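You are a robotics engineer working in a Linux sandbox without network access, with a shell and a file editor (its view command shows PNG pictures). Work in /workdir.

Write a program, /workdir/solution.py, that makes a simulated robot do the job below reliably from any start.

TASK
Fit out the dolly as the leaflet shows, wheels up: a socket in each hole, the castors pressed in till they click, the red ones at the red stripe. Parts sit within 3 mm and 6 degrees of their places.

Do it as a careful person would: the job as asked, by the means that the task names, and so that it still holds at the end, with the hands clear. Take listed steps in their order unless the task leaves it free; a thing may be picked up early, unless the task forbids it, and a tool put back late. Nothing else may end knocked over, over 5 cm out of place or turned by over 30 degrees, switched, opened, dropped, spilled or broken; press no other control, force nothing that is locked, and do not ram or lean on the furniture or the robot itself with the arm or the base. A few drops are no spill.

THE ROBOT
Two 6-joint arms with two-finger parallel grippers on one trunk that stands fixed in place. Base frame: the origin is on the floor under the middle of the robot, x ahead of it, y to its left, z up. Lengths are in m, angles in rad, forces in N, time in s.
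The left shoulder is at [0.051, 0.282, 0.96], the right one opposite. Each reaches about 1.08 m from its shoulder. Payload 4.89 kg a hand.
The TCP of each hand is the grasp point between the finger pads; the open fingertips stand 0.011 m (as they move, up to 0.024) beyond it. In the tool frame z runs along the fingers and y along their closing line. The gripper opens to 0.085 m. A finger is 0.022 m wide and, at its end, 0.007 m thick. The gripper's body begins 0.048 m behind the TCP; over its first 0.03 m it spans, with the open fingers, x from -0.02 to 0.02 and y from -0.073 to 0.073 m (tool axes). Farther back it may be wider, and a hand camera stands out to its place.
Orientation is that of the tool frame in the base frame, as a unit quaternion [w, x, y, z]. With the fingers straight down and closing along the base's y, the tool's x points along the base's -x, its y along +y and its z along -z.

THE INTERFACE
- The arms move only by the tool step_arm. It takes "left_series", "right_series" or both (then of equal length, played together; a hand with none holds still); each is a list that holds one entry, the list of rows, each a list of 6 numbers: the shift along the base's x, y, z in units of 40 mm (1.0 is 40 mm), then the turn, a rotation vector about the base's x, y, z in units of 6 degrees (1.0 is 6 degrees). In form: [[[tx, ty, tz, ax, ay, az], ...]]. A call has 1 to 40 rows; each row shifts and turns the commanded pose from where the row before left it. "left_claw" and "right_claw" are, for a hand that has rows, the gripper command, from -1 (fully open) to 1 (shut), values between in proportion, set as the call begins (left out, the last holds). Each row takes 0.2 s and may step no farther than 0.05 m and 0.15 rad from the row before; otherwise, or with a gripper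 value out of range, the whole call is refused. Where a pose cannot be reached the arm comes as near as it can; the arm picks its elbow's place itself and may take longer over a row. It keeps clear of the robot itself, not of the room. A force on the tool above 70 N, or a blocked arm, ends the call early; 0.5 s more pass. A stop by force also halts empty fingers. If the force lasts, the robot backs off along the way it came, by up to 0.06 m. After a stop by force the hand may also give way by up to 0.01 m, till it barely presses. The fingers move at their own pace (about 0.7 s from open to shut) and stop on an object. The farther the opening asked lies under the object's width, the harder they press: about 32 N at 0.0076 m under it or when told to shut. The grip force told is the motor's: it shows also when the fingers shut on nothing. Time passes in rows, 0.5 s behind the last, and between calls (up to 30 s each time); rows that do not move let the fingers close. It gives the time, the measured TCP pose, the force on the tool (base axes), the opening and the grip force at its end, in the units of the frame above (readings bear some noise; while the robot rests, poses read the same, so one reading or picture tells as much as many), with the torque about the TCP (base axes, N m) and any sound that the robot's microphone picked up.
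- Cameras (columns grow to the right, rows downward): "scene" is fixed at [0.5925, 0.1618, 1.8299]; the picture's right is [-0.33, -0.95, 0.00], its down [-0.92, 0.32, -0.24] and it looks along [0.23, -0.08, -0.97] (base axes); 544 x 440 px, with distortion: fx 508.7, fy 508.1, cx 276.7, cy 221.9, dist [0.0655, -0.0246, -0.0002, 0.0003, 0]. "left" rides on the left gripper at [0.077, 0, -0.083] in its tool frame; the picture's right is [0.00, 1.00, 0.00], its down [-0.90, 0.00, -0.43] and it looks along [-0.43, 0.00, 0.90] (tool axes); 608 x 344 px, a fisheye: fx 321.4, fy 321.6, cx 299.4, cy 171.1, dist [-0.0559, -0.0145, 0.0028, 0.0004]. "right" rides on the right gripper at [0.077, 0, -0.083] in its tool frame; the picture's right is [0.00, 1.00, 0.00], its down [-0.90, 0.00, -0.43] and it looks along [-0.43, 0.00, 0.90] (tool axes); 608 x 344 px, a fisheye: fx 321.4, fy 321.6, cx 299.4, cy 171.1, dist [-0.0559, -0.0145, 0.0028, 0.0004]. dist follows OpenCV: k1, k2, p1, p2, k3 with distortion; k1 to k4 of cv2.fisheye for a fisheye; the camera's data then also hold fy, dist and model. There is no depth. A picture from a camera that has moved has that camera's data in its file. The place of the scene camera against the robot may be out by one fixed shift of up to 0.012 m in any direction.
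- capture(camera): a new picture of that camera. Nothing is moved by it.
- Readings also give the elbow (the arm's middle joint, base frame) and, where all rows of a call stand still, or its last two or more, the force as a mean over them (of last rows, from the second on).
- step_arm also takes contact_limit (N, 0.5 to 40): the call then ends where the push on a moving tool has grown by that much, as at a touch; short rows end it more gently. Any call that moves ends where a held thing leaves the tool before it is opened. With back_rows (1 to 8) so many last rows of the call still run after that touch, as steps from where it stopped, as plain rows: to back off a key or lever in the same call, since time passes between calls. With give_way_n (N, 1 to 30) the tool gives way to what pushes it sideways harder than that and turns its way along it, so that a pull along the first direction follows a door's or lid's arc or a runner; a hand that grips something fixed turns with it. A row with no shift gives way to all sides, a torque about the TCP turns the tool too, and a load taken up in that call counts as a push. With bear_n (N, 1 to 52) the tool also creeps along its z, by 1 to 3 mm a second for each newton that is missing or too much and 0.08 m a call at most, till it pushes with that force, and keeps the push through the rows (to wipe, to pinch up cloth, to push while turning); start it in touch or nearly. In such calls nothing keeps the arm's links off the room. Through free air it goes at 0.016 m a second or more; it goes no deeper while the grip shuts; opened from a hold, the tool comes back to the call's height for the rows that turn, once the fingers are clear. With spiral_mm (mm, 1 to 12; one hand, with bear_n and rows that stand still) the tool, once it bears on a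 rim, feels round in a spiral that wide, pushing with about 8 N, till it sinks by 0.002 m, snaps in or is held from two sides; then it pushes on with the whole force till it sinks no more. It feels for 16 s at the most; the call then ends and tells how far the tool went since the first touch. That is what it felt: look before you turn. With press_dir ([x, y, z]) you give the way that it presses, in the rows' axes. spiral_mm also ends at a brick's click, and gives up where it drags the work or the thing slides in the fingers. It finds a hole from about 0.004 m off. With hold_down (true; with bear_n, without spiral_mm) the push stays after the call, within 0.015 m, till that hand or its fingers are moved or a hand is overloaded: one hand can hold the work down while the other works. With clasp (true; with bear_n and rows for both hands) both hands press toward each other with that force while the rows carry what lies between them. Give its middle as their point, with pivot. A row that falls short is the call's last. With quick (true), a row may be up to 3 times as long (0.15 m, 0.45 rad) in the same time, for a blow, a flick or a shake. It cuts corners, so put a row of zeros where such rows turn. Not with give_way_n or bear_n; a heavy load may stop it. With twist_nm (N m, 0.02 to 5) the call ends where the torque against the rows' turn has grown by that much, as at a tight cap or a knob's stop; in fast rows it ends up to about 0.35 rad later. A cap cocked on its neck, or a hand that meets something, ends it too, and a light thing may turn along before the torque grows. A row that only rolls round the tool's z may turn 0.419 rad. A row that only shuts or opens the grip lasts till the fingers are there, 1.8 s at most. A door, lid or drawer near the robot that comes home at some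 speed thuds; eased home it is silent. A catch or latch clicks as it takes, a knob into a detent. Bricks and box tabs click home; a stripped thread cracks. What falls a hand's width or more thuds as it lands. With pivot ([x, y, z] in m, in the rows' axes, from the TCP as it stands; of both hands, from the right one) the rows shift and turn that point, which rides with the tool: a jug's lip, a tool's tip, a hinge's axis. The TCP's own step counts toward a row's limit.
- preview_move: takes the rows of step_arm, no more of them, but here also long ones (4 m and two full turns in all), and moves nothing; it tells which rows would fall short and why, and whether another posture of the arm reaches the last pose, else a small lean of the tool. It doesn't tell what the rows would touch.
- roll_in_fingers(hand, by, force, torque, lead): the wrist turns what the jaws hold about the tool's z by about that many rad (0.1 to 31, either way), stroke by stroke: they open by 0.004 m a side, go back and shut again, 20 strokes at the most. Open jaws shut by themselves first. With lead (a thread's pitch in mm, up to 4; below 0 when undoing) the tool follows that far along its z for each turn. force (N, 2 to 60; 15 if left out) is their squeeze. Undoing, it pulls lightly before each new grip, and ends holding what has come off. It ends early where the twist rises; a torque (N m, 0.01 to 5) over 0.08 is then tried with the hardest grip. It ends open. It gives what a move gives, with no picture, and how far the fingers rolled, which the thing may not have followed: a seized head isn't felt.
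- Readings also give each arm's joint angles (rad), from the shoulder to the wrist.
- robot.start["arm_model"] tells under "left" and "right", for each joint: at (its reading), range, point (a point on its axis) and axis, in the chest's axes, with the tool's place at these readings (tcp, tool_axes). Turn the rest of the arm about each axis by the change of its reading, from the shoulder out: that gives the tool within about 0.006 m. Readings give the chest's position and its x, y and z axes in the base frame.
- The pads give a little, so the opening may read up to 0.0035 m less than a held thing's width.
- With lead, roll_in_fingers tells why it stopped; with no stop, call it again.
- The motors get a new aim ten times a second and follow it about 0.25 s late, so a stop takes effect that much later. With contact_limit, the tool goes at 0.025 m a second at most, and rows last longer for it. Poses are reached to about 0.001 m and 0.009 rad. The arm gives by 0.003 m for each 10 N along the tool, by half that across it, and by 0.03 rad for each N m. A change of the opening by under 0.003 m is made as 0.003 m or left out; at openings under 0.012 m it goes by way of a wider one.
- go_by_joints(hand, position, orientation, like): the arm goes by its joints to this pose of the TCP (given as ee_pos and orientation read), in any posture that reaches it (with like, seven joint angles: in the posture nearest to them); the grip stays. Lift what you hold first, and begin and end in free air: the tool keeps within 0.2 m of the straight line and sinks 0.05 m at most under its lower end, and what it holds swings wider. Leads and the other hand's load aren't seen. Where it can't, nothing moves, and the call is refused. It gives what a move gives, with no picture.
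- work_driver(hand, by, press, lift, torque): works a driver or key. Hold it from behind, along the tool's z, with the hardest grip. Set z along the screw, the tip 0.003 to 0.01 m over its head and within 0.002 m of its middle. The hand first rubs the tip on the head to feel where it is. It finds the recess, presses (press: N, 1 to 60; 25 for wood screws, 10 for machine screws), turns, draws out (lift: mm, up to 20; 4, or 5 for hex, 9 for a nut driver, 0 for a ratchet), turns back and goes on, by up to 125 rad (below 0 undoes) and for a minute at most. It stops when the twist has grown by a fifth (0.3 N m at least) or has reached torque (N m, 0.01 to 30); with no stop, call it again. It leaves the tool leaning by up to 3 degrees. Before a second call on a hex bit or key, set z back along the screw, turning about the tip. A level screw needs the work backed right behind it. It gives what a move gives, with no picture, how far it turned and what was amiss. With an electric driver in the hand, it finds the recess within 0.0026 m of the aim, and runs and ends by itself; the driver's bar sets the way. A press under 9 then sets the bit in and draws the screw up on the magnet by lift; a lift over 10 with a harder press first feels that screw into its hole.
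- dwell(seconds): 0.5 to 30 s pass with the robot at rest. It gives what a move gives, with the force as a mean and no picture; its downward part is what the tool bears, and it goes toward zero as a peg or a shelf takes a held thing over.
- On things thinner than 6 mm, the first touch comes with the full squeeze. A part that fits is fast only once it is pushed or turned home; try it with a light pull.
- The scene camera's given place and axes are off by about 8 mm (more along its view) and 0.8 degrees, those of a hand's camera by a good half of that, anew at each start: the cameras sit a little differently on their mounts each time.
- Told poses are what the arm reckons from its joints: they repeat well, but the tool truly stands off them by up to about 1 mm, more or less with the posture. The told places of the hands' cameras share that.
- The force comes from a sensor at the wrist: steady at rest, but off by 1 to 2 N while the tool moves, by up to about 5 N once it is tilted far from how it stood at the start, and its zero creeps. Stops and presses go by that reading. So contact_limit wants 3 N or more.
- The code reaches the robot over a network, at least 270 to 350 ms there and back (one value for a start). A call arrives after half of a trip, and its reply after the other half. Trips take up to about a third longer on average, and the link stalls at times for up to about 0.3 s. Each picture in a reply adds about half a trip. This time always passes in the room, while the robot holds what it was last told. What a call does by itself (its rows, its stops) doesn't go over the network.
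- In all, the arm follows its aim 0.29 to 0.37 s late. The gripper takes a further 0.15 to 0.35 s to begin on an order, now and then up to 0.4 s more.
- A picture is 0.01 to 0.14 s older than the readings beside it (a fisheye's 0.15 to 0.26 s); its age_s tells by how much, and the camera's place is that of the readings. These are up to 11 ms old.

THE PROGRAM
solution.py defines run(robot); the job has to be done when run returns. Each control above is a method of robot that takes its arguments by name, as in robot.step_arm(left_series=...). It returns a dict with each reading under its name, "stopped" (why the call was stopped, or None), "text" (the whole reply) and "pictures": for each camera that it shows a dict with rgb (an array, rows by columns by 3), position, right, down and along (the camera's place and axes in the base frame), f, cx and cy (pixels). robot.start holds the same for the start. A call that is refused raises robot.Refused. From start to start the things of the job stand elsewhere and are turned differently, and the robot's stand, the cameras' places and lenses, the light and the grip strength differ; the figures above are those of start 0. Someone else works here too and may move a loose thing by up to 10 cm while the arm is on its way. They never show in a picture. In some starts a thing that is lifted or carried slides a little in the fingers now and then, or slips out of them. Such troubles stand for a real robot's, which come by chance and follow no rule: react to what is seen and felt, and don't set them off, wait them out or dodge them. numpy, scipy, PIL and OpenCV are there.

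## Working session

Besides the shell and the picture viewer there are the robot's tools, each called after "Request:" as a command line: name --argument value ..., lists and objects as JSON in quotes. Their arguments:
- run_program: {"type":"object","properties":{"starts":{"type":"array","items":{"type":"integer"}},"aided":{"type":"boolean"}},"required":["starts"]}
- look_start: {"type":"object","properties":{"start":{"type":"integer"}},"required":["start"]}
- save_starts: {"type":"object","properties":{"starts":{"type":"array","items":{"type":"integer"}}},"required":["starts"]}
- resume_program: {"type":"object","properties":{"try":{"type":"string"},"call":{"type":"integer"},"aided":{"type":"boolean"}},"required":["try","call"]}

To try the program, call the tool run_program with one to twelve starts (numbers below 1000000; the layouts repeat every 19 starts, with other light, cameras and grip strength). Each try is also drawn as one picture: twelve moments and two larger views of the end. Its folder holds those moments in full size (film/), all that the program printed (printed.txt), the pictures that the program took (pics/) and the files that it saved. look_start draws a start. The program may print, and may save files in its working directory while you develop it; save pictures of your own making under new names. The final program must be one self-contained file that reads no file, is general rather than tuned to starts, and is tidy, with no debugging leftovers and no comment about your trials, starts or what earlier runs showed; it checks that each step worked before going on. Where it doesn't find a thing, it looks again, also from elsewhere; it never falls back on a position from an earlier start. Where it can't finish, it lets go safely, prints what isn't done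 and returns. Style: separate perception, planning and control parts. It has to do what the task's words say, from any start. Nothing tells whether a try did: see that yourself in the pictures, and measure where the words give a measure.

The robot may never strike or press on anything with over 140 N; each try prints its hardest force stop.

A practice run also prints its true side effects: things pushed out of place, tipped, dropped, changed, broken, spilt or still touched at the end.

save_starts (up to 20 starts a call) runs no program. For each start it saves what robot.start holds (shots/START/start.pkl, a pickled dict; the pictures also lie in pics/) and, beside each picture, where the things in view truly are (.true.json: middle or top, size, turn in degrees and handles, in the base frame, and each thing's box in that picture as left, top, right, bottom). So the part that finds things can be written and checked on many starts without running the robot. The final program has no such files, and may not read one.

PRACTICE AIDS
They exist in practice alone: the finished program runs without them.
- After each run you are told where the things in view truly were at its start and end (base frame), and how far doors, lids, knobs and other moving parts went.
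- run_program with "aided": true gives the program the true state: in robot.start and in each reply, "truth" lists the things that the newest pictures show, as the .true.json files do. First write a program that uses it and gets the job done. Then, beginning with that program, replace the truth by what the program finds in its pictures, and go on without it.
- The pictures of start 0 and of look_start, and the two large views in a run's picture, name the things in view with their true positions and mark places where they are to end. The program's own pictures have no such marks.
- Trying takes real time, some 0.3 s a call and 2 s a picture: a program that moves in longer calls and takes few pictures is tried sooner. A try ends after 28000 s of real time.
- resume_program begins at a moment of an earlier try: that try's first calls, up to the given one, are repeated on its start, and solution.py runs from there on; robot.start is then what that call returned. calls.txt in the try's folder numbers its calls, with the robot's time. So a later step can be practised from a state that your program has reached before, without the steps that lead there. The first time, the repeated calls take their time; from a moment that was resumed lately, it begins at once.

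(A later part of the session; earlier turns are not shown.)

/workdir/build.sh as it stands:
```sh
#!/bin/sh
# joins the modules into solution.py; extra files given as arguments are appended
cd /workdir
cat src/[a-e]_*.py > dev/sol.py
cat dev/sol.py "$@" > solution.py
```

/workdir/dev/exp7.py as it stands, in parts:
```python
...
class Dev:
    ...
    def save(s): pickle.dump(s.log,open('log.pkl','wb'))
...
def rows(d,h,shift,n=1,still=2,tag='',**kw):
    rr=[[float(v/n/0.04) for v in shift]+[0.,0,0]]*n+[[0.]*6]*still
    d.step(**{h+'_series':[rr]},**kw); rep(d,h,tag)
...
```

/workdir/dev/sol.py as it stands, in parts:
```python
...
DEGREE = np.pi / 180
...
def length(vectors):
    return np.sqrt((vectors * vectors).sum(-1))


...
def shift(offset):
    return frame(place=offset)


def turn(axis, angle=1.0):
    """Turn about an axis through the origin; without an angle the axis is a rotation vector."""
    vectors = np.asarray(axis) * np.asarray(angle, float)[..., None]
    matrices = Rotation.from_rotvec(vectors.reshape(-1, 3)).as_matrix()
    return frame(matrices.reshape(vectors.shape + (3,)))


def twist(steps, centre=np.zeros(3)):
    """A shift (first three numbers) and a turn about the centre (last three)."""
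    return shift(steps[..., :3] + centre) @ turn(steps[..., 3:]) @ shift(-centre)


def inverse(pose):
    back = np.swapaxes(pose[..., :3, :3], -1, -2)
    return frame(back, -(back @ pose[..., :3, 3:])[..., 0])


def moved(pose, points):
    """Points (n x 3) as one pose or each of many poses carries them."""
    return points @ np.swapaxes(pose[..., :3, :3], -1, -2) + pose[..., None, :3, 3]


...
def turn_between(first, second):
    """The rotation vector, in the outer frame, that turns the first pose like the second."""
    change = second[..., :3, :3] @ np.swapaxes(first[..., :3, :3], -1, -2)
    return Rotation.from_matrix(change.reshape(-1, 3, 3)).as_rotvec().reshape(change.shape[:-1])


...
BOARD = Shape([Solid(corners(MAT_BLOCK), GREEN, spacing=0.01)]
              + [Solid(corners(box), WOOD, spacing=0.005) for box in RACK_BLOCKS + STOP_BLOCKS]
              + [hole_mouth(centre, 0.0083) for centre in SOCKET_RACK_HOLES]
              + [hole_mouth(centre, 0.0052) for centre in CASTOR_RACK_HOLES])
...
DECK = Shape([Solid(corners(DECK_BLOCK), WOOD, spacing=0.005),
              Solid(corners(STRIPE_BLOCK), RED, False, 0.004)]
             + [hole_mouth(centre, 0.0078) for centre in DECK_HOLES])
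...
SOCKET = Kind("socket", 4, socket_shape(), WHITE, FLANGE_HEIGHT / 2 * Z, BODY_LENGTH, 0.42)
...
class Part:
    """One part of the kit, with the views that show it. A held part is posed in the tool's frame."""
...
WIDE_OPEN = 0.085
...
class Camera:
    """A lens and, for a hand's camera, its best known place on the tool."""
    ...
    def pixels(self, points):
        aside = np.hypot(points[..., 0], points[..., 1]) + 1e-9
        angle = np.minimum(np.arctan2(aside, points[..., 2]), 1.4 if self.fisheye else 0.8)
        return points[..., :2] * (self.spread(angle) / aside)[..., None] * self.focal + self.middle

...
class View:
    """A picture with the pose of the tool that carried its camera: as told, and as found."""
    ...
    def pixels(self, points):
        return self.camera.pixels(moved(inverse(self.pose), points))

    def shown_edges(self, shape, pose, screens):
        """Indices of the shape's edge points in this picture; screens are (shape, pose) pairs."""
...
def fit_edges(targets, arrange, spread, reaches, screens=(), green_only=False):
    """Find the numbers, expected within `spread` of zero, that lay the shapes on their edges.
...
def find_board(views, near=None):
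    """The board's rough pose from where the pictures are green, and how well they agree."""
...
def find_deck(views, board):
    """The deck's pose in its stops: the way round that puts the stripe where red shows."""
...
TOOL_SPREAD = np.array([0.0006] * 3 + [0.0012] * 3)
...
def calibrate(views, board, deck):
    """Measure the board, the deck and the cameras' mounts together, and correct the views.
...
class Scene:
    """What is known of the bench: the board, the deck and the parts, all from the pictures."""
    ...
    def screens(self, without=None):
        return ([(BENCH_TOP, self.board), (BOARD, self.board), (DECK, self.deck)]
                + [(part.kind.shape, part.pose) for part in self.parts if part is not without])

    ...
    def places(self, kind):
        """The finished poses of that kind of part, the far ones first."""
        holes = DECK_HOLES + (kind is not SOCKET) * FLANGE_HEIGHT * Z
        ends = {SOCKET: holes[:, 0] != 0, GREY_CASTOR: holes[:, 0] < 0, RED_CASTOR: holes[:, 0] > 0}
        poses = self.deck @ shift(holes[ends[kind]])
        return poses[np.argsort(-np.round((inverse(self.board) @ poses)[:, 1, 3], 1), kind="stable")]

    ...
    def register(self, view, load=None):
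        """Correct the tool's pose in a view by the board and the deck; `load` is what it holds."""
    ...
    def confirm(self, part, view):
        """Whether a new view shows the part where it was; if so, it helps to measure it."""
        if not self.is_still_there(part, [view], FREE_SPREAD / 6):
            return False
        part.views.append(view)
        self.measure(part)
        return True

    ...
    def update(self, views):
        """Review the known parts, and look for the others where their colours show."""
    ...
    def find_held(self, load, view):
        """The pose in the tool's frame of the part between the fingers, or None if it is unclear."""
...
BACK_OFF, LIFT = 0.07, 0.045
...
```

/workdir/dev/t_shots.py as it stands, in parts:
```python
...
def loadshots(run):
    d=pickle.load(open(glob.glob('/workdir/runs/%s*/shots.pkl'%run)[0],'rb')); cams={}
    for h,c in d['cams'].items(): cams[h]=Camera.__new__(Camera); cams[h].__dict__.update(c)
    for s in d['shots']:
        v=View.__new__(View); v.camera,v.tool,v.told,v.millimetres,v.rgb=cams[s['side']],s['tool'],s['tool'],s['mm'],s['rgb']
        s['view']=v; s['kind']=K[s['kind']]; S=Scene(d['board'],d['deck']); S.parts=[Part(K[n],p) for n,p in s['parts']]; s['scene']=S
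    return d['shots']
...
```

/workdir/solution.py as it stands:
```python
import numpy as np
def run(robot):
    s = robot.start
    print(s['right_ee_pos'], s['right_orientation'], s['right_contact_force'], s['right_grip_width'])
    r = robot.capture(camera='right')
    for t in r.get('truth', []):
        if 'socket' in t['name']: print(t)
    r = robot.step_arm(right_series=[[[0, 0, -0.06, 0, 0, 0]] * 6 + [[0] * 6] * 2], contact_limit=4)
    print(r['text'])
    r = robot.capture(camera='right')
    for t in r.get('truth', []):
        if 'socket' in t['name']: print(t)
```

```bash
cd /workdir && ./build.sh && md5sum solution.py && ls dev/*.py | tr '\n' ' '; grep -n "^class Camera" -A75 src/b_perception.py | head -150
```

```text
7d0f3749a8bb802b69971ef40181ae62  solution.py
dev/base.py dev/cam0.py dev/collect.py dev/ed.py dev/eng0.py dev/exp13.py dev/exp14.py dev/exp7.py dev/final_v1.py dev/hook.py dev/hook_channel.py dev/hook_drop.py dev/hook_force.py dev/hook_nudge.py dev/hook_off.py dev/hook_resume.py dev/m1.py dev/m2.py dev/m3.py dev/models0.py dev/sheet.py dev/sol.py dev/t_all.py dev/t_bias.py dev/t_board.py dev/t_cal.py dev/t_carry.py dev/t_cast.py dev/t_close.py dev/t_col.py dev/t_drop.py dev/t_false.py dev/t_find.py dev/t_held.py dev/t_leaf.py dev/t_leaf2.py dev/t_mc.py dev/t_nudge.py dev/t_off.py dev/t_off2.py dev/t_off3.py dev/t_plan.py dev/t_plan2.py dev/t_rest.py dev/t_run.py dev/t_shots.py dev/t_show.py dev/t_top.py dev/t_why.py dev/t_why2.py dev/t_x.py 7:class Camera:
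8-    """A lens and, for a hand's camera, its best known place on the tool."""
9-
10-    def __init__(self, picture):
11-        self.focal = np.array([picture["f"], picture["fy"]], np.float32)
12-        self.middle = np.array([picture["cx"], picture["cy"]], np.float32)
13-        self.size = np.array(picture["rgb"].shape[1::-1])
14-        self.fisheye = picture["model"] == "fisheye"
15-        self.bend = [float(k) for k in picture["dist"]]
16-        self.mount = CAMERA_MOUNT
17-        self.mat_hue = np.zeros(3, np.float32)
18-        self.clarity = 1.0  # the share of the board's edges that its pictures bear out
19-
20-    def spread(self, angle):
21-        """How far from the middle, in focal lengths, a ray at that angle to the axis lands."""
22-        k = self.bend
23-        if self.fisheye:
24-            square = angle * angle
25-            return angle * (1 + square * (k[0] + square * (k[1] + square * (k[2] + square * k[3]))))
26-        square = np.tan(angle) ** 2
27-        return np.tan(angle) * (1 + square * (k[0] + square * (k[1] + square * k[4])))
28-
29-    def pixels(self, points):
30-        aside = np.hypot(points[..., 0], points[..., 1]) + 1e-9
31-        angle = np.minimum(np.arctan2(aside, points[..., 2]), 1.4 if self.fisheye else 0.8)
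32-        return points[..., :2] * (self.spread(angle) / aside)[..., None] * self.focal + self.middle
33-
34-    def rendering(self, hue):
35-        """How a hue, given beside the mat's, comes out in pictures whose highlights are cut off."""
36-        red, blue, green = hue + self.mat_hue
37-        red, green, blue = np.minimum([red + green, green, blue + green], np.log(258))
38-        return (np.array([red - green, blue - green, green]) - self.mat_hue).astype(np.float32)
39-
40-    def covers(self, pixels, margin):
41-        return ((pixels > margin) & (pixels < self.size - 1 - margin)).all(-1)
42-
43-    @cached_property
44-    def rays(self):
45-        """The direction of every pixel of the picture at half size, row after row."""
46-        rows, columns = np.indices(self.size[::-1] // 2).reshape(2, -1)
47-        flat = (2 * np.c_[columns, rows] + 0.5 - self.middle) / self.focal
48-        angles = np.linspace(0, 1.4, 700)
49-        angle = np.interp(length(flat), self.spread(angles), angles)
50-        return np.c_[unit(flat) * np.sin(angle)[:, None], np.cos(angle)]
51-
52-
53-def sample(image, pixels):
54-    """An image's values between its pixels; zero outside."""
55-    pixels = pixels.astype(np.float32).reshape(-1, pixels.shape[-2], 2)
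56-    strips = [cv2.remap(image, pixels[first:first + 30000], None, cv2.INTER_LINEAR)
57-              for first in range(0, len(pixels), 30000)]
58-    return np.concatenate(strips)
59-
60-
61-def halved(image):
62-    size = (image.shape[1] // 2, image.shape[0] // 2)
63-    return cv2.resize(image.astype(np.float32), size, interpolation=cv2.INTER_AREA)
64-
65-
66-class View:
67-    """A picture with the pose of the tool that carried its camera: as told, and as found."""
68-
69-    def __init__(self, camera, picture, tool_place=None, opening=WIDE_OPEN):
70-        u, _, vt = np.linalg.svd(np.array([picture[axis] for axis in ("right", "down", "along")]).T)
71-        self.told = frame(u @ vt, picture["position"]) @ inverse(CAMERA_MOUNT)
72-        if tool_place is not None:
73-            self.told[:3, 3] = tool_place
74-        self.camera, self.tool, self.millimetres = camera, self.told, round(opening * 1000)
75-        self.rgb = picture["rgb"]
76-
77-    @property
78-    def pose(self):
79-        return self.tool @ self.camera.mount
80-
81-    @cached_property
82-    def tones(self):
```

```bash
cd /workdir && grep -n "^def fit_edges" -A62 src/b_perception.py; grep -n "^def calibrate" -A48 src/b_perception.py; grep -n "^class Scene" -A62 src/b_perception.py
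```

```text
148:def fit_edges(targets, arrange, spread, reaches, screens=(), green_only=False):
149-    """Find the numbers, expected within `spread` of zero, that lay the shapes on their edges.
150-
151-    Targets are (view, shape) pairs; arrange(numbers) gives each shape's pose in its camera's frame.
152-    Returns the numbers and, per target, the count of edge points shown and of those borne out.
153-    """
154-    spread = np.maximum(spread, 1e-7)
155-    numbers = np.zeros(len(spread))
156-    for reach in reaches:
157-        poses = arrange(numbers)
158-        rates = np.array([arrange(numbers + 1e-6 * step) - poses
159-                          for step in np.eye(len(spread))])[:, :, :3] / 1e-6
160-        rows, misses, weights = [np.zeros((0, len(spread)))], [[]], [[]]
161-        counts = np.zeros(len(targets), int)
162-        for k, ((view, shape), pose) in enumerate(zip(targets, poses)):
163-            shown = view.shown_edges(shape, view.pose @ pose, screens)
164-            counts[k] = len(shown)
165-            if not len(shown):
166-                continue
167-            points = moved(pose, shape.edge_points[shown])
168-            image = view.greenness / 10 if green_only else view.tones
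169-            across, miss, clearness = view.match_edges(
170-                points, shape.edge_tangents[shown] @ pose[:3, :3].T, reach, image)
171-            drifts = view.camera.pixels(points + 1e-5 * np.eye(3)[:, None])
172-            pull = ((drifts - view.camera.pixels(points)) * across).sum(-1).T / 1e-5
173-            levers = pull[:, :, None] * np.c_[shape.edge_points[shown], np.ones(len(shown))][:, None]
174-            rows.append(levers.reshape(-1, 12) @ rates[:, k].reshape(-1, 12).T)
175-            misses.append(miss)
176-            weights.append(clearness)
177-        rows, misses, weights = map(np.concatenate, (rows, misses, weights))
178-        step = np.zeros(len(spread))
179-        for _ in range(8):
180-            trust = weights / (1 + (3 * (misses - rows @ step) / reach) ** 2) ** 2
181-            normal = rows.T @ (rows * trust[:, None]) + np.diag(spread ** -2.0)
182-            step = np.linalg.solve(normal, rows.T @ (trust * misses) - numbers / spread ** 2)
183-        numbers = numbers + step
184-    support = np.sqrt(weights) * np.exp(-(misses - rows @ step) ** 2)
185-    owner = np.repeat(np.arange(len(targets)), counts)
186-    return numbers, counts, np.bincount(owner, support, len(targets))
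187-
188-
189-def climb(score, poses, spread, rounds, centre=np.zeros(3), brood=24):
190-    """Random hill climbing of many poses at once. Rounds are (size of step, poses kept)."""
191-    for scale, kept in rounds:
192-        steps = RANDOM.normal(size=(len(poses), brood, 6)) * spread * scale
193-        steps *= np.linspace(0, 1.3, brood)[:, None]
194-        tried = poses[:, None] @ twist(steps, centre)
195-        marks = score(tried.reshape(-1, 4, 4), scale).reshape(len(poses), brood)
196-        order = np.argsort(-marks.max(1))[:kept]
197-        poses, marks = tried[order, marks[order].argmax(1)], marks[order].max(1)
198-    return poses, marks
199-
200-
201-def find_board(views, near=None):
202-    """The board's rough pose from where the pictures are green, and how well they agree."""
203-    grid = np.array(list(product(np.arange(-0.465, 0.47, 0.015), np.arange(-0.205, 0.21, 0.015))))
204-    reach, colour = Shape(BOARD.solids + DECK.solids).cast(
205-        np.c_[grid, np.ones(len(grid))], np.broadcast_to(-Z, (len(grid), 3)))
206-    points = np.c_[grid, np.where(np.isfinite(reach), 1 - reach, 0)].astype(np.float32)
207-    signs = np.where(np.isfinite(reach) & (colour == GREEN), 1.0, -1.0)
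208-
209-    def score(poses, scale):
210-        chosen = slice(None, None, 5 if scale > 0.3 else 1)
241:def calibrate(views, board, deck):
242-    """Measure the board, the deck and the cameras' mounts together, and correct the views.
243-
244-    Returns the poses of the board and of the deck.
245-    """
246-    cameras = list(dict.fromkeys(view.camera for view in views))
247-    stages = [(True, (20, 14, 10, 6), 0.02), (False, (5, 3), 0.005), (False, (5, 3, 2, 2), 0.002)]
248-    for stage, (green_only, reaches, doubt) in enumerate(stages):
249-        with_pads = stage == len(stages) - 1
250-
251-        def unpack(numbers):
252-            steps = twist(numbers.reshape(-1, 6))
253-            mounts = {camera: camera.mount @ step for camera, step in zip(cameras, steps[2:])}
254-            tools = [view.told @ step for view, step in zip(views, steps[2 + len(cameras):])]
255-            return board @ steps[0], board @ steps[0] @ inverse(board) @ deck @ steps[1], mounts, tools
256-
257-        def arrange(numbers):
258-            new_board, new_deck, mounts, tools = unpack(numbers)
259-            back = inverse(np.array([mounts[view.camera] for view in views]))
260-            seen = back @ inverse(np.array(tools))
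261-            return np.concatenate([seen @ new_board, seen @ new_deck] + [back] * with_pads)
262-
263-        targets = [(view, shape) for shape in (BOARD, DECK) for view in views]
264-        targets += [(view, pad_shape(view.millimetres)) for view in views] * with_pads
265-        spread = np.concatenate([doubt * np.array([1, 1, 1, 0, 0, 2]), DECK_SPREAD * with_pads]
266-                                + [np.full(6, min(doubt, 0.006))] * len(cameras)
267-                                + [TOOL_SPREAD] * len(views))
268-        numbers, shown, borne = fit_edges(targets, arrange, spread, reaches,
269-                                          [(BOARD, board), (DECK, deck)], green_only)
270-        board, deck, mounts, tools = unpack(numbers)
271-        for camera in cameras:
272-            camera.mount = mounts[camera]
273-    for view, tool in zip(views, tools):
274-        view.tool = tool
275-    for camera in cameras:
276-        own = [view.camera is camera for view, _ in targets]
277-        camera.clarity = borne[own].sum() / (shown[own].sum() + 1)
278-        camera.mat_hue = np.median(np.vstack([view.mat_hues for view in views if view.camera is camera]), 0)
279-    return board, deck
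280-
281-
282-# How each colour looks beside the mat: blobs of (share, middle, spread) in the terms of View.hues.
283-LOOKS = {
284-    GREEN: [(0.8, (0, 0, 0), (0.025, 0.025, 0.15)), (0.2, (0.02, 0, -0.4), (0.04, 0.04, 0.35))],
285-    WOOD: [(0.7, (0.42, -0.2, 0.3), (0.035, 0.06, 0.17)), (0.3, (0.4, -0.2, -0.3), (0.05, 0.09, 0.35))],
286-    RED: [(0.7, (1.17, 0.05, -0.65), (0.2, 0.08, 0.4)), (0.3, (1.2, 0.03, -1.6), (0.22, 0.1, 0.4))],
287-    GREY: [(0.7, (0.21, 0.17, 0.18), (0.025, 0.03, 0.17)), (0.3, (0.21, 0.12, -0.25), (0.05, 0.06, 0.35))],
288-    DARK: [(1, (0.24, 0.14, -0.5), (0.04, 0.04, 0.28))],
289-    STEEL: [(0.7, (0.22, 0.14, 0.35), (0.03, 0.04, 0.28)), (0.3, (0.24, 0.02, -0.2), (0.11, 0.11, 0.45))],
519:class Scene:
520-    """What is known of the bench: the board, the deck and the parts, all from the pictures."""
521-
522-    def __init__(self, board, deck):
523-        self.board, self.deck, self.parts = board, deck, []
524-
525-    def screens(self, without=None):
526-        return ([(BENCH_TOP, self.board), (BOARD, self.board), (DECK, self.deck)]
527-                + [(part.kind.shape, part.pose) for part in self.parts if part is not without])
528-
529-    def missing(self, kind):
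530-        return kind.count - sum(part.kind is kind for part in self.parts)
531-
532-    def places(self, kind):
533-        """The finished poses of that kind of part, the far ones first."""
534-        holes = DECK_HOLES + (kind is not SOCKET) * FLANGE_HEIGHT * Z
535-        ends = {SOCKET: holes[:, 0] != 0, GREY_CASTOR: holes[:, 0] < 0, RED_CASTOR: holes[:, 0] > 0}
536-        poses = self.deck @ shift(holes[ends[kind]])
537-        return poses[np.argsort(-np.round((inverse(self.board) @ poses)[:, 1, 3], 1), kind="stable")]
538-
539-    def seats(self, kind):
540-        """Where the origin of that kind of part lies when it stands in a hole."""
541-        if kind is SOCKET:
542-            return moved(self.deck, DECK_HOLES)
543-        return np.r_[moved(self.board, CASTOR_RACK_HOLES),
544-                     moved(self.deck, DECK_HOLES + FLANGE_HEIGHT * Z)]
545-
546-    def register(self, view, load=None):
547-        """Correct the tool's pose in a view by the board and the deck; `load` is what it holds."""
548-        def arrange(numbers):
549-            return inverse(view.told @ twist(numbers) @ view.camera.mount) @ poses
550-
551-        poses = np.array([self.board, self.deck])
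552-        held = [] if load is None else [(load.kind.shape, view.told @ load.pose)]
553-        numbers = fit_edges([(view, BOARD), (view, DECK)], arrange, TOOL_SPREAD, (4, 3, 2),
554-                            self.screens() + held)[0]
555-        view.tool = view.told @ twist(numbers)
556-        return view
557-
558-    def is_covered(self, socket):
559-        top = spot(socket.pose, FLANGE_HEIGHT * Z)
560-        return any(length(part.pose[:3, 3] - top) < 0.004 for part in self.parts)
561-
562-    def measure(self, part):
563-        """Fit a part to its views. One that is all but upright or in a hole is taken to be so."""
564-        kind, screens = part.kind, self.screens(without=part)
565-        fits = [measure(kind, part.pose, part.views, screens)]
566-        pose, seats = fits[0][0], self.seats(kind)
567-        if abs(pose[2, 2]) > np.cos(10 * DEGREE):
568-            upright = turn(np.cross(pose[:3, 2], Z) * np.sign(pose[2, 2])) @ pose
569-            upright[:3, 3] += spot(pose, kind.centre) - spot(upright, kind.centre)
570-            seat, spread = seats[length(seats - upright[:3, 3]).argmin()], UPRIGHT_SPREAD
571-            if length(seat - upright[:3, 3]) < 0.005:
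572-                upright[:3, 3], spread = seat, SEATED_SPREAD
573-            fits.append(measure(kind, upright, part.views, screens, spread))
574-        part.pose = fits[-1 if fits[-1][2].sum() > 0.78 * fits[0][2].sum() else 0][0]
575-
576-    def could_rest(self, kind, pose):
577-        """Whether a part at that pose neither lies inside the fixed things nor floats."""
578-        points = moved(inverse(self.board) @ pose, kind.shape.skin)
579-        gaps = box_gaps(points, FIXED_BLOCKS).min(0)
580-        gaps[length(points[:, None, :2] - HOLES[:, :2]).min(1) < 0.01] = 0
581-        return -0.003 < gaps.min() < 0.012
```

```bash
cd /workdir && cat > dev/t_307.py <<'EOF'
import sys, json, glob, pickle, numpy as np
sys.path.insert(0, 'dev')
from PIL import Image
from sol import *
d = 'runs/035_start307/pics/'
def pic(n):
    f = glob.glob(d + n + '*.png')[0]
    p = json.load(open(f[:-4] + '.json')); p['rgb'] = np.array(Image.open(f).convert('RGB'))
    p.setdefault('model', 'pinhole'); return p, f[:-4].split('_')[-1]
cams = {s: Camera(pic('000_' + s)[0]) for s in ('left', 'right')}
def view(n, opening=WIDE_OPEN):
    p, s = pic(n); return View(cams[s], p, None, opening)
first = [View(Camera(pic('000_' + s)[0]), pic('000_' + s)[0]) for s in ('scene', 'left', 'right')]
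board, a = find_board(first)
views = [view(n) for n in '005 008 010 013 015 020 022 025 028 030'.split()]
board = find_board(views, near=board)[0]
board, deck = calibrate(views, board, find_deck(views, board))
scene = Scene(board, deck); scene.update(views)
np.set_printoptions(suppress=True, precision=4)
print([c.clarity for c in cams.values()])
print(scene.places(SOCKET)[:, :3, 3])
for p in scene.parts: print(p.kind.name, p.pose[:3, 3], p.pose[:3, 2])
part = min(scene.parts, key=lambda p: length(p.centre - (0.836, -0.252, 0.767)))
v = scene.register(view('059', 0.05)); print('reg', (v.tool - v.told)[:3, 3] * 1000)
print(scene.confirm(part, v), part.pose[:3, 3], part.pose[:3, 2])
scene.parts.remove(part)
v66 = view('066', 0.0276)
tool = shift(-LIFT * Z) @ v66.told
load = Part(SOCKET, inverse(tool) @ v.told @ inverse(v.tool) @ part.pose)
print('load', load.pose[:3, 3] * 1000, load.pose[:3, 2])
out = []
for n in '066 070 122 124 174 176 227'.split():
    v = scene.register(view(n, 0.0276), load)
    pose = scene.find_held(load, v)
    print(n, 'reg', (v.tool - v.told)[:3, 3] * 1000, turn_between(v.told, v.tool) / DEGREE)
    if pose is not None:
        load.pose = pose
        w = v.tool @ pose
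        print('    held', pose[:3, 3] * 1000, pose[:3, 2], 'world', w[:3, 3], w[:3, 2], 'told', (v.told @ pose)[:3, 3])
    out.append((n, v, load.pose))
import cv2
W = np.zeros((2 * 480, 4 * 400, 3), np.uint8)
for i, (n, v, pose) in enumerate(out):
    x0, y0, k = 250, 150, 4
    im = cv2.resize(v.rgb[y0:y0 + 120, x0:x0 + 100], None, fx=k, fy=k, interpolation=cv2.INTER_CUBIC)
    for shape, P, col in ((SOCKET.shape, v.tool @ pose, (0, 0, 255)), (DECK, scene.deck, (0, 255, 0))):
        s = v.shown_edges(shape, P, [])
        px = v.camera.pixels(moved(inverse(v.pose) @ P, shape.edge_points[s]))
        for u in px: cv2.circle(im, (int((u[0] + .5 - x0) * k), int((u[1] + .5 - y0) * k)), 1, col, -1)
    cv2.putText(im, n, (5, 20), 0, 0.6, (255, 255, 0))
    W[i // 4 * 480:i // 4 * 480 + 480, i % 4 * 400:i % 4 * 400 + 400] = im
Image.fromarray(W).save('dev/v307b.png')
EOF
time python3 dev/t_307.py
```

```text
[np.float64(0.7539575077828401), np.float64(0.7012303831846965)]
[[ 0.8721  0.1084  0.7794]
 [ 0.8713 -0.1076  0.7794]
 [ 0.7402  0.1089  0.7794]
 [ 0.7393 -0.1071  0.7794]]
red castor [ 0.9462 -0.2835  0.7669] [-0.5612 -0.8277 -0.0008]
red castor [ 0.8073 -0.3994  0.768 ] [-0.1031  0.9946 -0.0124]
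grey castor [0.8469 0.3104 0.7816] [0.0008 0.0001 1.    ]
grey castor [0.7892 0.3565 0.7675] [-0.906   0.423  -0.0149]
socket [ 0.8355 -0.2514  0.7726] [-0.0002  0.0002  1.    ]
socket [0.7173 0.1961 0.7728] [-0.0001  0.      1.    ]
socket [ 0.7005 -0.2528  0.7724] [0.0003 0.0003 1.    ]
socket [0.8464 0.2155 0.7726] [-0.0002 -0.      1.    ]
reg [ 0.073  -2.4841 -0.0402]
True [ 0.8356 -0.2515  0.7727] [-0.0002  0.0001  1.    ]
load [ 0.6825  0.608  25.469 ] [-0.1703 -0.0031 -0.9854]
066 reg [ 0.3047 -2.661  -0.1355] [ 0.0169 -0.0427  0.0327]
    held [ 0.4079  0.7205 25.2385] [-0.1641 -0.0026 -0.9864] world [ 0.8357 -0.2515  0.8179] [-0.0032 -0.005   1.    ] told [ 0.8354 -0.2488  0.818 ]
070 reg [ 1.2436  0.9399 -0.1159] [ 0.0241 -0.0646  0.0142]
    held [ 0.4502  0.7529 25.2248] [-0.1637 -0.0024 -0.9865] world [ 0.8726 -0.1061  0.814 ] [-0.0008 -0.0058  1.    ] told [ 0.8713 -0.107   0.8141]
122 reg [1.0408 1.0824 0.0223] [ 0.0255 -0.0616  0.0186]
    held [ 0.6149  0.7634 25.1621] [-0.191  -0.0022 -0.9816] world [ 0.8685 -0.1088  0.8136] [0.0101 0.0263 0.9996] told [ 0.8675 -0.1099  0.8136]
124 reg [1.0464 1.0848 0.0258] [ 0.0244 -0.0604  0.0165]
    held [ 0.6538  0.7798 25.1234] [-0.196  -0.0021 -0.9806] world [ 0.8685 -0.1088  0.8137] [0.0125 0.0308 0.9994] told [ 0.8674 -0.1099  0.8136]
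174 reg [0.78   0.9032 0.09  ] [ 0.0309 -0.039   0.019 ]
    held [ 0.7918  0.8007 25.0804] [-0.2245 -0.0024 -0.9745] world [ 0.8682 -0.1087  0.8133] [0.0112 0.0263 0.9996] told [ 0.8674 -0.1096  0.8132]
176 reg [0.8767 0.9137 0.0582] [ 0.0342 -0.0389  0.0222]
    held [ 0.858   0.8286 25.0125] [-0.2326 -0.0029 -0.9726] world [ 0.8681 -0.1087  0.8134] [0.0156 0.0333 0.9993] told [ 0.8673 -0.1096  0.8133]
227 reg [1.1117 0.7518 0.4491] [ 0.0531 -0.0375 -0.009 ]
    held [ 0.9574  0.7899 25.0143] [-0.2592 -0.0037 -0.9658] world [ 0.8685 -0.1093  0.8135] [0.0186 0.0246 0.9995] told [ 0.8674 -0.11    0.813 ]
real	0m19.413s
user	0m25.051s
sys	0m0.316s
```

View /workdir/dev/v307b.png

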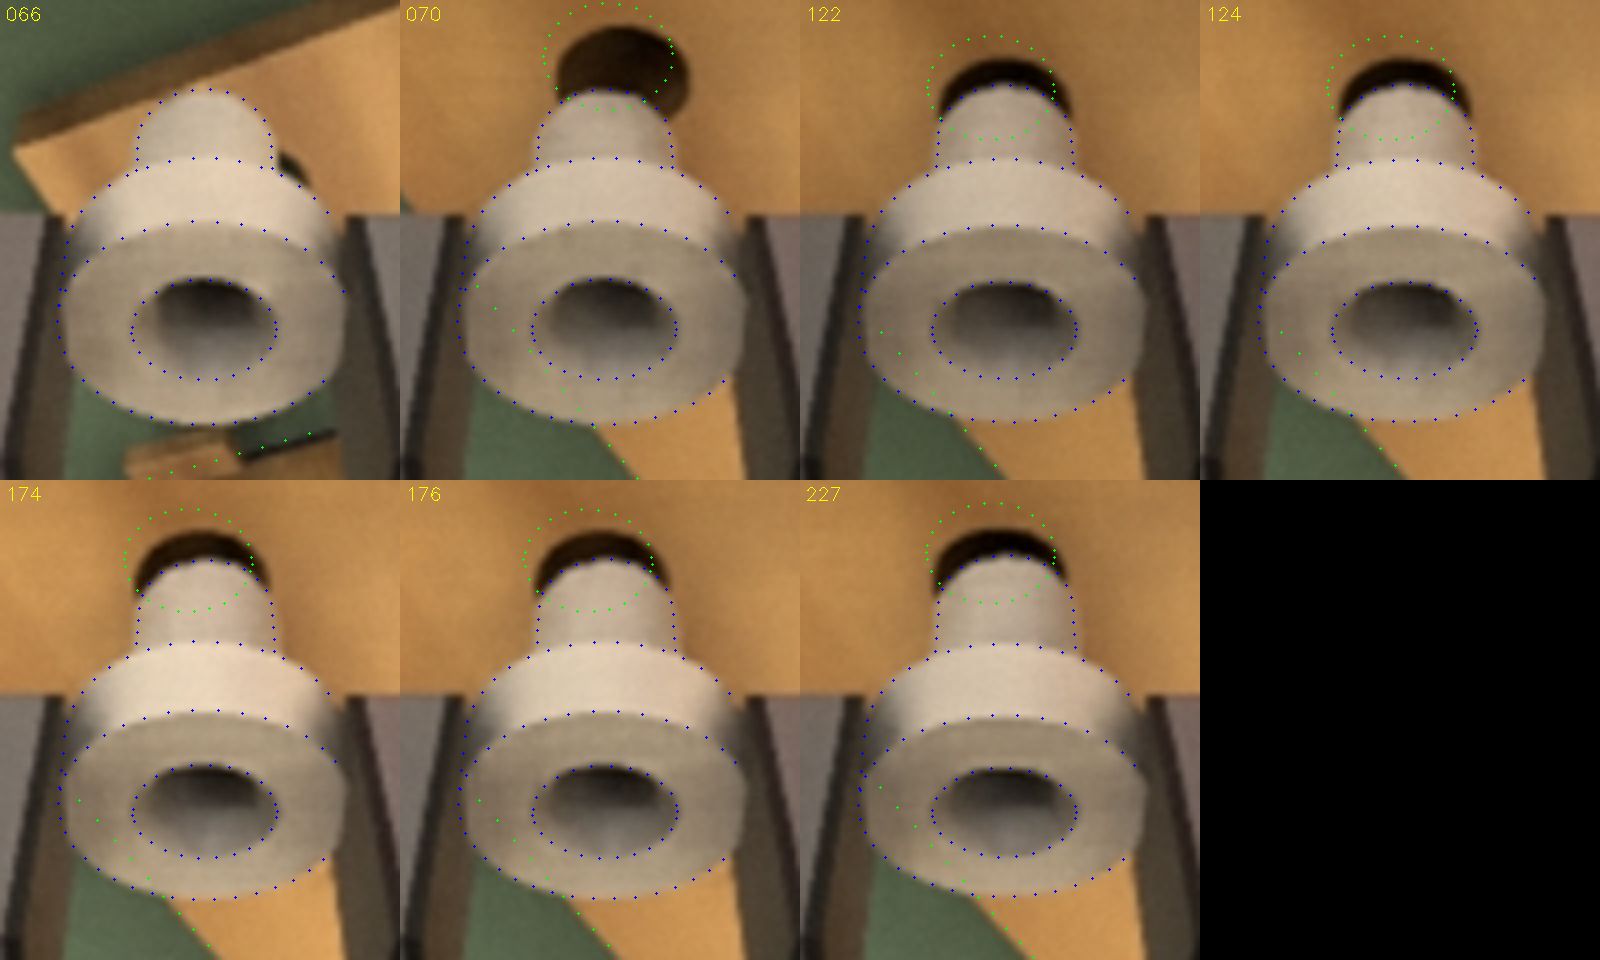

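```bash
cd /workdir && grep -n "TOOL_SPREAD =\|DECK_SPREAD =" src/*.py; sed -n 82,147p src/b_perception.py; ls runs/*/shots.pkl | wc -l; ls runs/*/shots.pkl | tail -40 | cut -d/ -f2 | tr '\n' ' '; nproc; sed -n 1,40p dev/t_held.py
```

```text
src/b_perception.py:237:TOOL_SPREAD = np.array([0.0006] * 3 + [0.0012] * 3)
src/b_perception.py:238:DECK_SPREAD = np.array([0.0007, 0.0007, 0, 0, 0, 0.005])
    def tones(self):
        return cv2.GaussianBlur(np.sqrt(self.rgb.astype(np.float32) / 255), (0, 0), 0.6)

    @cached_property
    def greenness(self):
        """1 on the mat, -1 on other things: whatever the colour cast, the mat is the greenest."""
        red, green, blue = cv2.split(np.log(cv2.GaussianBlur(self.rgb.astype(np.float32), (0, 0), 0.8) + 6))
        lead = np.where(green > np.log(24), green - np.maximum(red, blue), -1)
        return np.clip((lead - max(np.percentile(lead, 96), 0.08) + 0.11) / 0.06, -1, 1).astype(np.float32)

    @property
    def mat_hues(self):
        greenness = halved(self.greenness)
        return self.hues[greenness >= np.percentile(greenness, 88)]

    @cached_property
    def grain(self):
        """The direction across the edges near each pixel, as a doubled angle's cosine and sine."""
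        dx, dy = (cv2.Sobel(self.tones, cv2.CV_32F, *order) / 8 for order in ((1, 0), (0, 1)))
        doubled = np.dstack([(dx * dx - dy * dy).sum(-1), (2 * dx * dy).sum(-1)])
        return cv2.GaussianBlur(doubled / (length(doubled)[..., None] + 0.02 ** 2), (0, 0), 1.8)

    @cached_property
    def hues(self):
        """At half size, the logarithms of red to green, of blue to green, and of green."""
        red, green, blue = cv2.split(np.log(halved(self.rgb) + 6))
        return np.dstack([red - green, blue - green, green])

    def pixels(self, points):
        return self.camera.pixels(moved(inverse(self.pose), points))

    def shown_edges(self, shape, pose, screens):
        """Indices of the shape's edge points in this picture; screens are (shape, pose) pairs."""
        eye = self.pose[:3, 3]
        shown = shape.outline(spot(inverse(pose), eye))
        shown = shown[self.camera.covers(self.pixels(moved(pose, shape.edge_points[shown])), 7)]
        if shape is not pad_shape(self.millimetres):
            screens = [*screens, (finger_shape(self.millimetres), self.tool)]
        for screen, screen_pose in screens:
            if screen is not shape or not np.allclose(screen_pose, pose, atol=0.02):
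                back = inverse(screen_pose)
                shown = shown[~screen.hides(spot(back, eye),
                                            moved(back @ pose, shape.edge_points[shown]))]
        return shown

    def match_edges(self, points, tangents, reach, image):
        """Look across each edge (in the camera's frame) for the picture's edge within `reach`.

        Gives the directions across, the distances in pixels, and how clear each edge is (0 to 1).
        """
        pixels = self.camera.pixels(points)
        along = unit(self.camera.pixels(points + 1e-4 * tangents) - pixels)
        across = along[:, ::-1] * (-1, 1)
        steps = np.arange(-reach - 1, reach + 1.1, 0.5)
        tracks = pixels[:, None] + steps[:, None] * across[:, None]
        profile = np.mean([sample(image, tracks + k * along[:, None]) for k in (-1, 0, 1)], 0)
        slope = length((profile[:, 2:] - profile[:, :-2]).reshape(len(points), len(steps) - 2, -1))
        peak = (slope[:, 1:-1] >= slope[:, 2:]) & (slope[:, 1:-1] > slope[:, :-2])
        merit = peak * np.minimum(slope[:, 1:-1], 0.08) * np.exp(-(steps[2:-2] / reach) ** 2)
        best, every = merit.argmax(1), np.arange(len(points))
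        before, top, after = (slope[every, best + k] for k in range(3))
        between = 0.25 * (before - after) / np.minimum(before - 2 * top + after, -1e-9)
        clearness = np.clip((top - 0.012) / 0.04, 0, 1) * peak.any(1)
        return across, steps[2:-2][best] + np.clip(between, -0.5, 0.5), clearness


124
027_start242 027_start243 027_start244 027_start245 027_start246 027_start247 027_start248 027_start249 027_start250 028_start140 028_start141 028_start142 028_start143 028_start144 028_start145 028_start146 028_start147 028_start148 028_start149 028_start152 028_start153 029_start146 029_start153 030_start160 030_start161 030_start162 030_start163 030_start164 030_start165 030_start166 030_start167 032_start146 033_start153 034_start170 034_start171 034_start172 034_start173 034_start174 034_start175 036_start307 2
from t_shots import *
import sol
NAMES={v:k for k,v in NAMED.items()}
def versus(T,kind,pose):
    T=[t for t in T or [] if t['name']==NAMES[kind]]
    if not T: return ''
    c=spot(pose,MID[kind]); t=min(T,key=lambda t:length(c-t['centre'])); yaw=np.degrees(np.arctan2(pose[1,0],pose[0,0]))
    return '%s y%.0f t%.0f/%.0f'%(np.round((c-t['centre'])*1000,1),0 if kind is SOCKET else (yaw-t['yaw']+180)%360-180,tilt(pose[:3,2])/DEGREE,t['tilt'])
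if __name__=='__main__':
  ims=[]; tr=[]; sol.TRACE=lambda n,d,q: tr.append('%s %.1f %s'%(n[0],d,np.round(q,2)))
  want=[int(a) for a in sys.argv[2:]]
  for s in loadshots(sys.argv[1]):
    if s['tag']!='held' or (want and s['call'] not in want): continue
    v=s['view']; t=time.time(); tr.clear(); r=s['scene'].find_held(Part(s['kind'],inverse(v.tool)@s['before']),v)
    print(s['call'],s['kind'].name[0],'%.1fs'%(time.time()-t),*tr,'None' if r is None else versus(s['truth'],s['kind'],v.tool@r))
    if len(tr)>1: ims.append(tile(s,s['before'] if r is None else v.tool@r,0.6))
  if ims: sheet(ims[:15],'/workdir/v/a.png',5,1)
```

```bash
cd /workdir && sed -n 418,434p src/b_perception.py; sed -n 612,678p src/b_perception.py
```

```text
    def shows(self, kind, on_bare_bench):
        if on_bare_bench:  # there a socket hardly differs from the ground in colour
            return self.edges > kind.least_support + 0.12 and self.colours > (-0.15 if kind is SOCKET else 0)
        return (self.edges > kind.least_support and self.colours > 0.1
                and self.edges + self.colours > (0.95 if kind is SOCKET else 0.72))


USUAL_CLARITY = 0.75
FREE_SPREAD = np.array([0.003] * 3 + [0.12] * 3)
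UPRIGHT_SPREAD = np.array([0.003] * 3 + [0.002, 0.002, 0.12])
SEATED_SPREAD = np.array([0.0002] * 3 + [0.002, 0.002, 0.12])
HELD_SPREAD = np.array([0.0004, 0.0002, 0.0004, 0.005, 0.02, 0.005])
SLID_SPREAD = np.array([0.002, 0.0003, 0.002, 0.03, 0.06, 0.03])
SEARCH_SPREAD = np.array([0.005] * 3 + [0.25] * 3)
SEARCH_ROUNDS = [(1, 90), (0.8, 60), (0.6, 45), (0.45, 32), (0.35, 24), (0.25, 18), (0.18, 12)]


    def is_still_there(self, part, views, spread):
        """Whether the views show the part's edges at its pose."""
        pose, shown, borne = measure(part.kind, part.pose, views, self.screens(without=part), spread,
                                     reaches=(6, 3, 2))
        return (part.kind.discord(pose, part.pose) < 0.005
                and borne.sum() > part.kind.least_support * (shown.sum() + 5))

    def confirm(self, part, view):
        """Whether a new view shows the part where it was; if so, it helps to measure it."""
        if not self.is_still_there(part, [view], FREE_SPREAD / 6):
            return False
        part.views.append(view)
        self.measure(part)
        return True

    def review(self, views):
        """Measure anew the known parts that the views should show, and forget those that are gone."""
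        for part in sorted(self.parts, key=lambda part: part.kind is SOCKET):
            near, screens = views_of(part.centre, views), self.screens(without=part)
            shown = sum(len(view.shown_edges(part.kind.shape, part.pose, screens)) for view in near)
            if len(near) < 2 or shown < 4000 * part.kind.shape.radius or self.is_covered(part):
                continue
            if self.is_still_there(part, near, FREE_SPREAD):
                part.views = near
                self.measure(part)
            else:
                self.parts.remove(part)

    def update(self, views):
        """Review the known parts, and look for the others where their colours show."""
        self.review(views)
        if not any(self.missing(kind) for kind in KINDS):
            return
        evidences = [Evidence(view, self.screens()) for view in views]
        for kind, on_bare_bench in product(reversed(KINDS), (False, True)):
            self.add_covered_sockets()
            self.seek(kind, evidences, on_bare_bench)

    def seek(self, kind, evidences, on_bare_bench):
        """Read the likeliest spots, until no part of that kind is missing or too many were barren."""
        spots, read_spot, patience = ((marked_spots, self.read_bare_spot, 4) if on_bare_bench
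                                      else (likely_spots, self.read_spot, 8))
        barren = []
        while self.missing(kind) > 0 and len(barren) < patience:
            place = next((place for place in spots(kind, evidences, self.board)
                          if all(length(place - other) > 0.02 for other in barren)), None)
            if place is None:
                break
            near = views_of(place, [evidence.view for evidence in evidences])
            reading = read_spot(kind, place, [each for each in evidences if each.view in near])
            if not (reading.shows(kind, on_bare_bench) and self.could_rest(kind, reading.pose)):
                barren.append(place)
                continue
            part = Part(kind, reading.pose, near)
            self.measure(part)
            self.parts.append(part)
            for evidence in evidences:
                evidence.explain(part)

    def add_covered_sockets(self):
        """A castor that stands at a flange's height over the deck has a socket under it."""
        for socket in (Part(SOCKET, place) for place in self.places(SOCKET)):
            if self.is_covered(socket) and all(length(part.centre - socket.centre) > 0.01
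                                               for part in self.parts):
                self.parts.append(socket)

    def find_held(self, load, view):
```

```bash
cd /workdir && cat dev/t_shots.py && cat > dev/t_reg.py <<'EOF'
from t_shots import *
import sol, glob
from multiprocessing import Pool
def fit(scene, view, told, load, reaches, spread=TOOL_SPREAD, start=np.eye(4)):
    poses = np.array([scene.board, scene.deck]); view.tool = told
    held = [] if load is None else [(load.kind.shape, told @ load.pose)]
    base = told @ start
    n, shown, borne = fit_edges([(view, BOARD), (view, DECK)], lambda n: inverse(base @ twist(n) @ view.camera.mount) @ poses, spread, reaches, scene.screens() + held)
    return base @ twist(n), borne.sum() / (shown.sum() + 1), shown
WAYS = {'old': (4, 3, 2), 'w7': (7, 4, 3, 2), 'w10': (10, 7, 4, 3, 2), 'w14': (14, 9, 6, 4, 3, 2)}
def job(run):
    rng = np.random.default_rng(abs(hash(run)) % 1000); rows = []
    for s in list(loadshots(run))[::3]:
        v, scene = s['view'], s['scene']; tool0 = v.tool
        load = Part(s['kind'], inverse(tool0) @ (s['before'] if s['after'] is None else s['after'])) if s['tag'] == 'held' else None
        fits = [fit(scene, v, tool0, load, r) for r in WAYS.values()]
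        ref, sup, shown = max(fits, key=lambda f: f[1])
        ref, sup, shown = fit(scene, v, ref, load, (3, 2, 2))
        row = dict(run=run, call=s['call'], tag=s['tag'], sup=sup, shown=shown, sup0=fits[0][1], was=length((ref - tool0)[:3, 3]) * 1000, res={})
        for size in (1, 2, 3, 4.5):
            a = rng.uniform(0, 6.28); off = size / 1000 * np.array([np.cos(a), np.sin(a), rng.normal() * 0.25])
            told = shift(off) @ ref @ twist(np.r_[0, 0, 0, rng.normal(size=3) * 0.001])
            for name, r in WAYS.items():
                p, q, _ = fit(scene, v, told, load, r)
                row['res'][size, name] = (length((p - ref)[:3, 3]) * 1000, q)
        rows.append(row)
    return rows
if __name__ == '__main__':
    runs = sorted(os.path.dirname(f).split('/')[-1] for f in glob.glob('/workdir/runs/03[046]_*/shots.pkl'))
    with Pool(2) as pool: rows = sum(pool.map(job, runs), [])
    pickle.dump(rows, open('/workdir/dev/reg.pkl', 'wb'))
    print(len(rows), 'views; online off by >1mm:', [(r['run'], r['call'], round(r['was'], 1), round(r['sup0'], 2), round(r['sup'], 2)) for r in rows if r['was'] > 1])
    print('support pct', np.percentile([r['sup'] for r in rows], [0, 5, 25, 50, 100]).round(2))
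    for size in (1, 2, 3, 4.5):
        out = []
        for name in list(WAYS) + ['best']:
            e = np.array([(r['res'][size, name] if name != 'best' else max((r['res'][size, n] for n in ('old', 'w10')), key=lambda x: x[1]))[0] for r in rows])
            out.append('%s %.2f/%d' % (name, np.median(e), (e > 1).sum()))
        print(size, *out, sep='  ')
EOF
cd dev && time OMP_NUM_THREADS=1 python3 t_reg.py
```

```text
import sys,pickle,glob; sys.path.insert(0,'/workdir/dev')
from t_col import *
K={k.name:k for k in NAMED.values()}
def loadshots(run):
    d=pickle.load(open(glob.glob('/workdir/runs/%s*/shots.pkl'%run)[0],'rb')); cams={}
    for h,c in d['cams'].items(): cams[h]=Camera.__new__(Camera); cams[h].__dict__.update(c)
    for s in d['shots']:
        v=View.__new__(View); v.camera,v.tool,v.told,v.millimetres,v.rgb=cams[s['side']],s['tool'],s['tool'],s['mm'],s['rgb']
        s['view']=v; s['kind']=K[s['kind']]; S=Scene(d['board'],d['deck']); S.parts=[Part(K[n],p) for n,p in s['parts']]; s['scene']=S
    return d['shots']
def tile(s,pose=None,scale=1.0):
    pose=pose if pose is not None else s['before'] if s['after'] is None else s['after']
    im=draw(s['view'],[(s['kind'].shape,pose)],1.5*scale,s['scene'].screens())[:,int(190*scale):int(720*scale)].copy()
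    cv2.putText(im,'%s %d'%(s['tag'],s['call']),(5,20),0,0.7,(0,255,255),2); return im
if __name__=='__main__':
    sh=loadshots(sys.argv[1]); want=[int(a) for a in sys.argv[2:]]
    print([(s['tag'][0],s['call']) for s in sh] if not want else '')
    if want: sheet([tile(min(sh,key=lambda s:abs(s['call']-w)),None,0.8) for w in want],'/workdir/v/a.png',4,1)Traceback (most recent call last):
  File "/workdir/dev/t_reg.py", line 29, in <module>
    runs = sorted(os.path.dirname(f).split('/')[-1] for f in glob.glob('/workdir/runs/03[046]_*/shots.pkl'))
  File "/workdir/dev/t_reg.py", line 29, in <genexpr>
    runs = sorted(os.path.dirname(f).split('/')[-1] for f in glob.glob('/workdir/runs/03[046]_*/shots.pkl'))
                  ^^
NameError: name 'os' is not defined. Did you forget to import 'os'?

real	0m0.497s
user	0m0.436s
sys	0m0.041s
```

```bash
cd /workdir/dev && sed -i 's/^import sol, glob/import sol, glob, os/' t_reg.py && time OMP_NUM_THREADS=1 python3 t_reg.py
```

```text
227 views; online off by >1mm: [('034_start174', 294, np.float64(1.8), np.float64(0.67), np.float64(0.67)), ('034_start175', 373, np.float64(1.2), np.float64(0.7), np.float64(0.7)), ('036_start307', 200, np.float64(3.0), np.float64(0.59), np.float64(0.71))]
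support pct [0.6  0.69 0.77 0.81 0.93]
1  old 0.16/1  w7 0.16/1  w10 0.16/1  w14 0.16/1  best 0.16/1
2  old 0.24/14  w7 0.23/13  w10 0.23/13  w14 0.24/13  best 0.23/13
3  old 0.39/37  w7 0.34/26  w10 0.34/22  w14 0.34/22  best 0.34/22
4.5  old 1.94/140  w7 0.57/54  w10 0.55/46  w14 0.54/45  best 0.55/46
real	1m55.278s
user	3m30.515s
sys	0m0.433s
```

```bash
cd /workdir/dev && cat > t_reg2.py <<'EOF'
from t_reg import *
def loose(t): return np.array([t] * 3 + [0.0012] * 3)
def two(scene, v, told, load, t, r):
    p, _, _ = fit(scene, v, told, load, r, loose(t))
    return fit(scene, v, p, load, (3, 2))
def multi(scene, v, told, load, rad=0.003, n=6):
    fs = [fit(scene, v, shift(rad * (k > 0) * turn(Z, 2 * np.pi * k / n)[:3, 0]) @ told, load, (5, 3)) for k in range(n + 1)]
    return fit(scene, v, max(fs, key=lambda f: f[1])[0], load, (3, 2))
W = {'old': lambda *a: fit(*a, (4, 3, 2)),
     'A15': lambda *a: fit(*a, (12, 8, 5, 3, 2), loose(0.0015)),
     'B15': lambda *a: two(*a, 0.0015, (12, 8, 5)),
     'B30': lambda *a: two(*a, 0.003, (14, 10, 7, 4)),
     'multi': multi}
def job(run):
    rng = np.random.default_rng(len(run) + int(run[-3:])); rows = []
    for s in list(loadshots(run))[1::4]:
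        v, scene = s['view'], s['scene']; tool0 = v.tool
        load = Part(s['kind'], inverse(tool0) @ (s['before'] if s['after'] is None else s['after'])) if s['tag'] == 'held' else None
        fits = [w(scene, v, tool0, load) for w in W.values()]
        ref, sup, shown = max(fits, key=lambda f: f[1])
        row = dict(run=run, call=s['call'], tag=s['tag'], sup=sup, shown=shown, sup0=fits[0][1], was=length((ref - tool0)[:3, 3]) * 1000, res={})
        for size in (1, 2.5, 4):
            a = rng.uniform(0, 6.28); off = size / 1000 * np.array([np.cos(a), np.sin(a), rng.normal() * 0.25])
            told = shift(off) @ ref @ twist(np.r_[0, 0, 0, rng.normal(size=3) * 0.001])
            for name, w in W.items():
                t = time.time(); p, q, _ = w(scene, v, told, load)
                row['res'][size, name] = (length((p - ref)[:3, 3]) * 1000, q, time.time() - t)
        rows.append(row)
    return rows
if __name__ == '__main__':
    runs = sorted(os.path.dirname(f).split('/')[-1] for f in glob.glob('/workdir/runs/03[046]_*/shots.pkl'))
    with Pool(2) as pool: rows = sum(pool.map(job, runs), [])
    pickle.dump(rows, open('/workdir/dev/reg2.pkl', 'wb'))
    print(len(rows), 'views; online off by >1mm:', [(r['run'], r['call'], r['tag'], r['shown'].tolist(), '%.1f %.2f %.2f' % (r['was'], r['sup0'], r['sup'])) for r in rows if r['was'] > 1])
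    for size in (1, 2.5, 4):
        out = []
        for name in W:
            e = np.array([r['res'][size, name] for r in rows])
            out.append('%s %.2f/%d/%d %.2fs' % (name, np.median(e[:, 0]), (e[:, 0] > 1).sum(), (e[:, 0] > 2).sum(), e[:, 2].mean()))
        print(size, *out, sep='  ')
EOF
time OMP_NUM_THREADS=1 python3 t_reg2.py; cat ../runs/*/log.txt | grep -o "reg \[.*\]" | python3 -c "
import sys,numpy as np
a=np.array([[float(x) for x in l[5:].strip().strip(']').split()] for l in sys.stdin]); n=np.linalg.norm(a,axis=1)
print(len(a), a.std(0).round(2), np.percentile(n,[50,90,99,100]).round(2))"
```

```text
167 views; online off by >1mm: [('030_start162', 223, 'held', [44, 64], '2.6 0.81 0.82'), ('036_start307', 200, 'confirm', [248, 253], '3.2 0.59 0.72')]
1  old 0.15/0/0 0.03s  A15 0.13/0/0 0.05s  B15 0.11/1/0 0.05s  B30 0.11/1/0 0.06s  multi 0.12/1/0 0.16s
2.5  old 0.28/17/8 0.03s  A15 0.15/2/1 0.05s  B15 0.11/2/1 0.05s  B30 0.11/2/1 0.06s  multi 0.12/0/0 0.16s
4  old 0.92/82/66 0.03s  A15 0.15/4/2 0.05s  B15 0.11/3/2 0.05s  B30 0.11/2/2 0.06s  multi 0.13/3/1 0.16s
1794 [0.35 0.47 0.43] [0.63 1.12 1.63 2.39]
real	2m5.787s
user	3m51.667s
sys	0m0.444s
```

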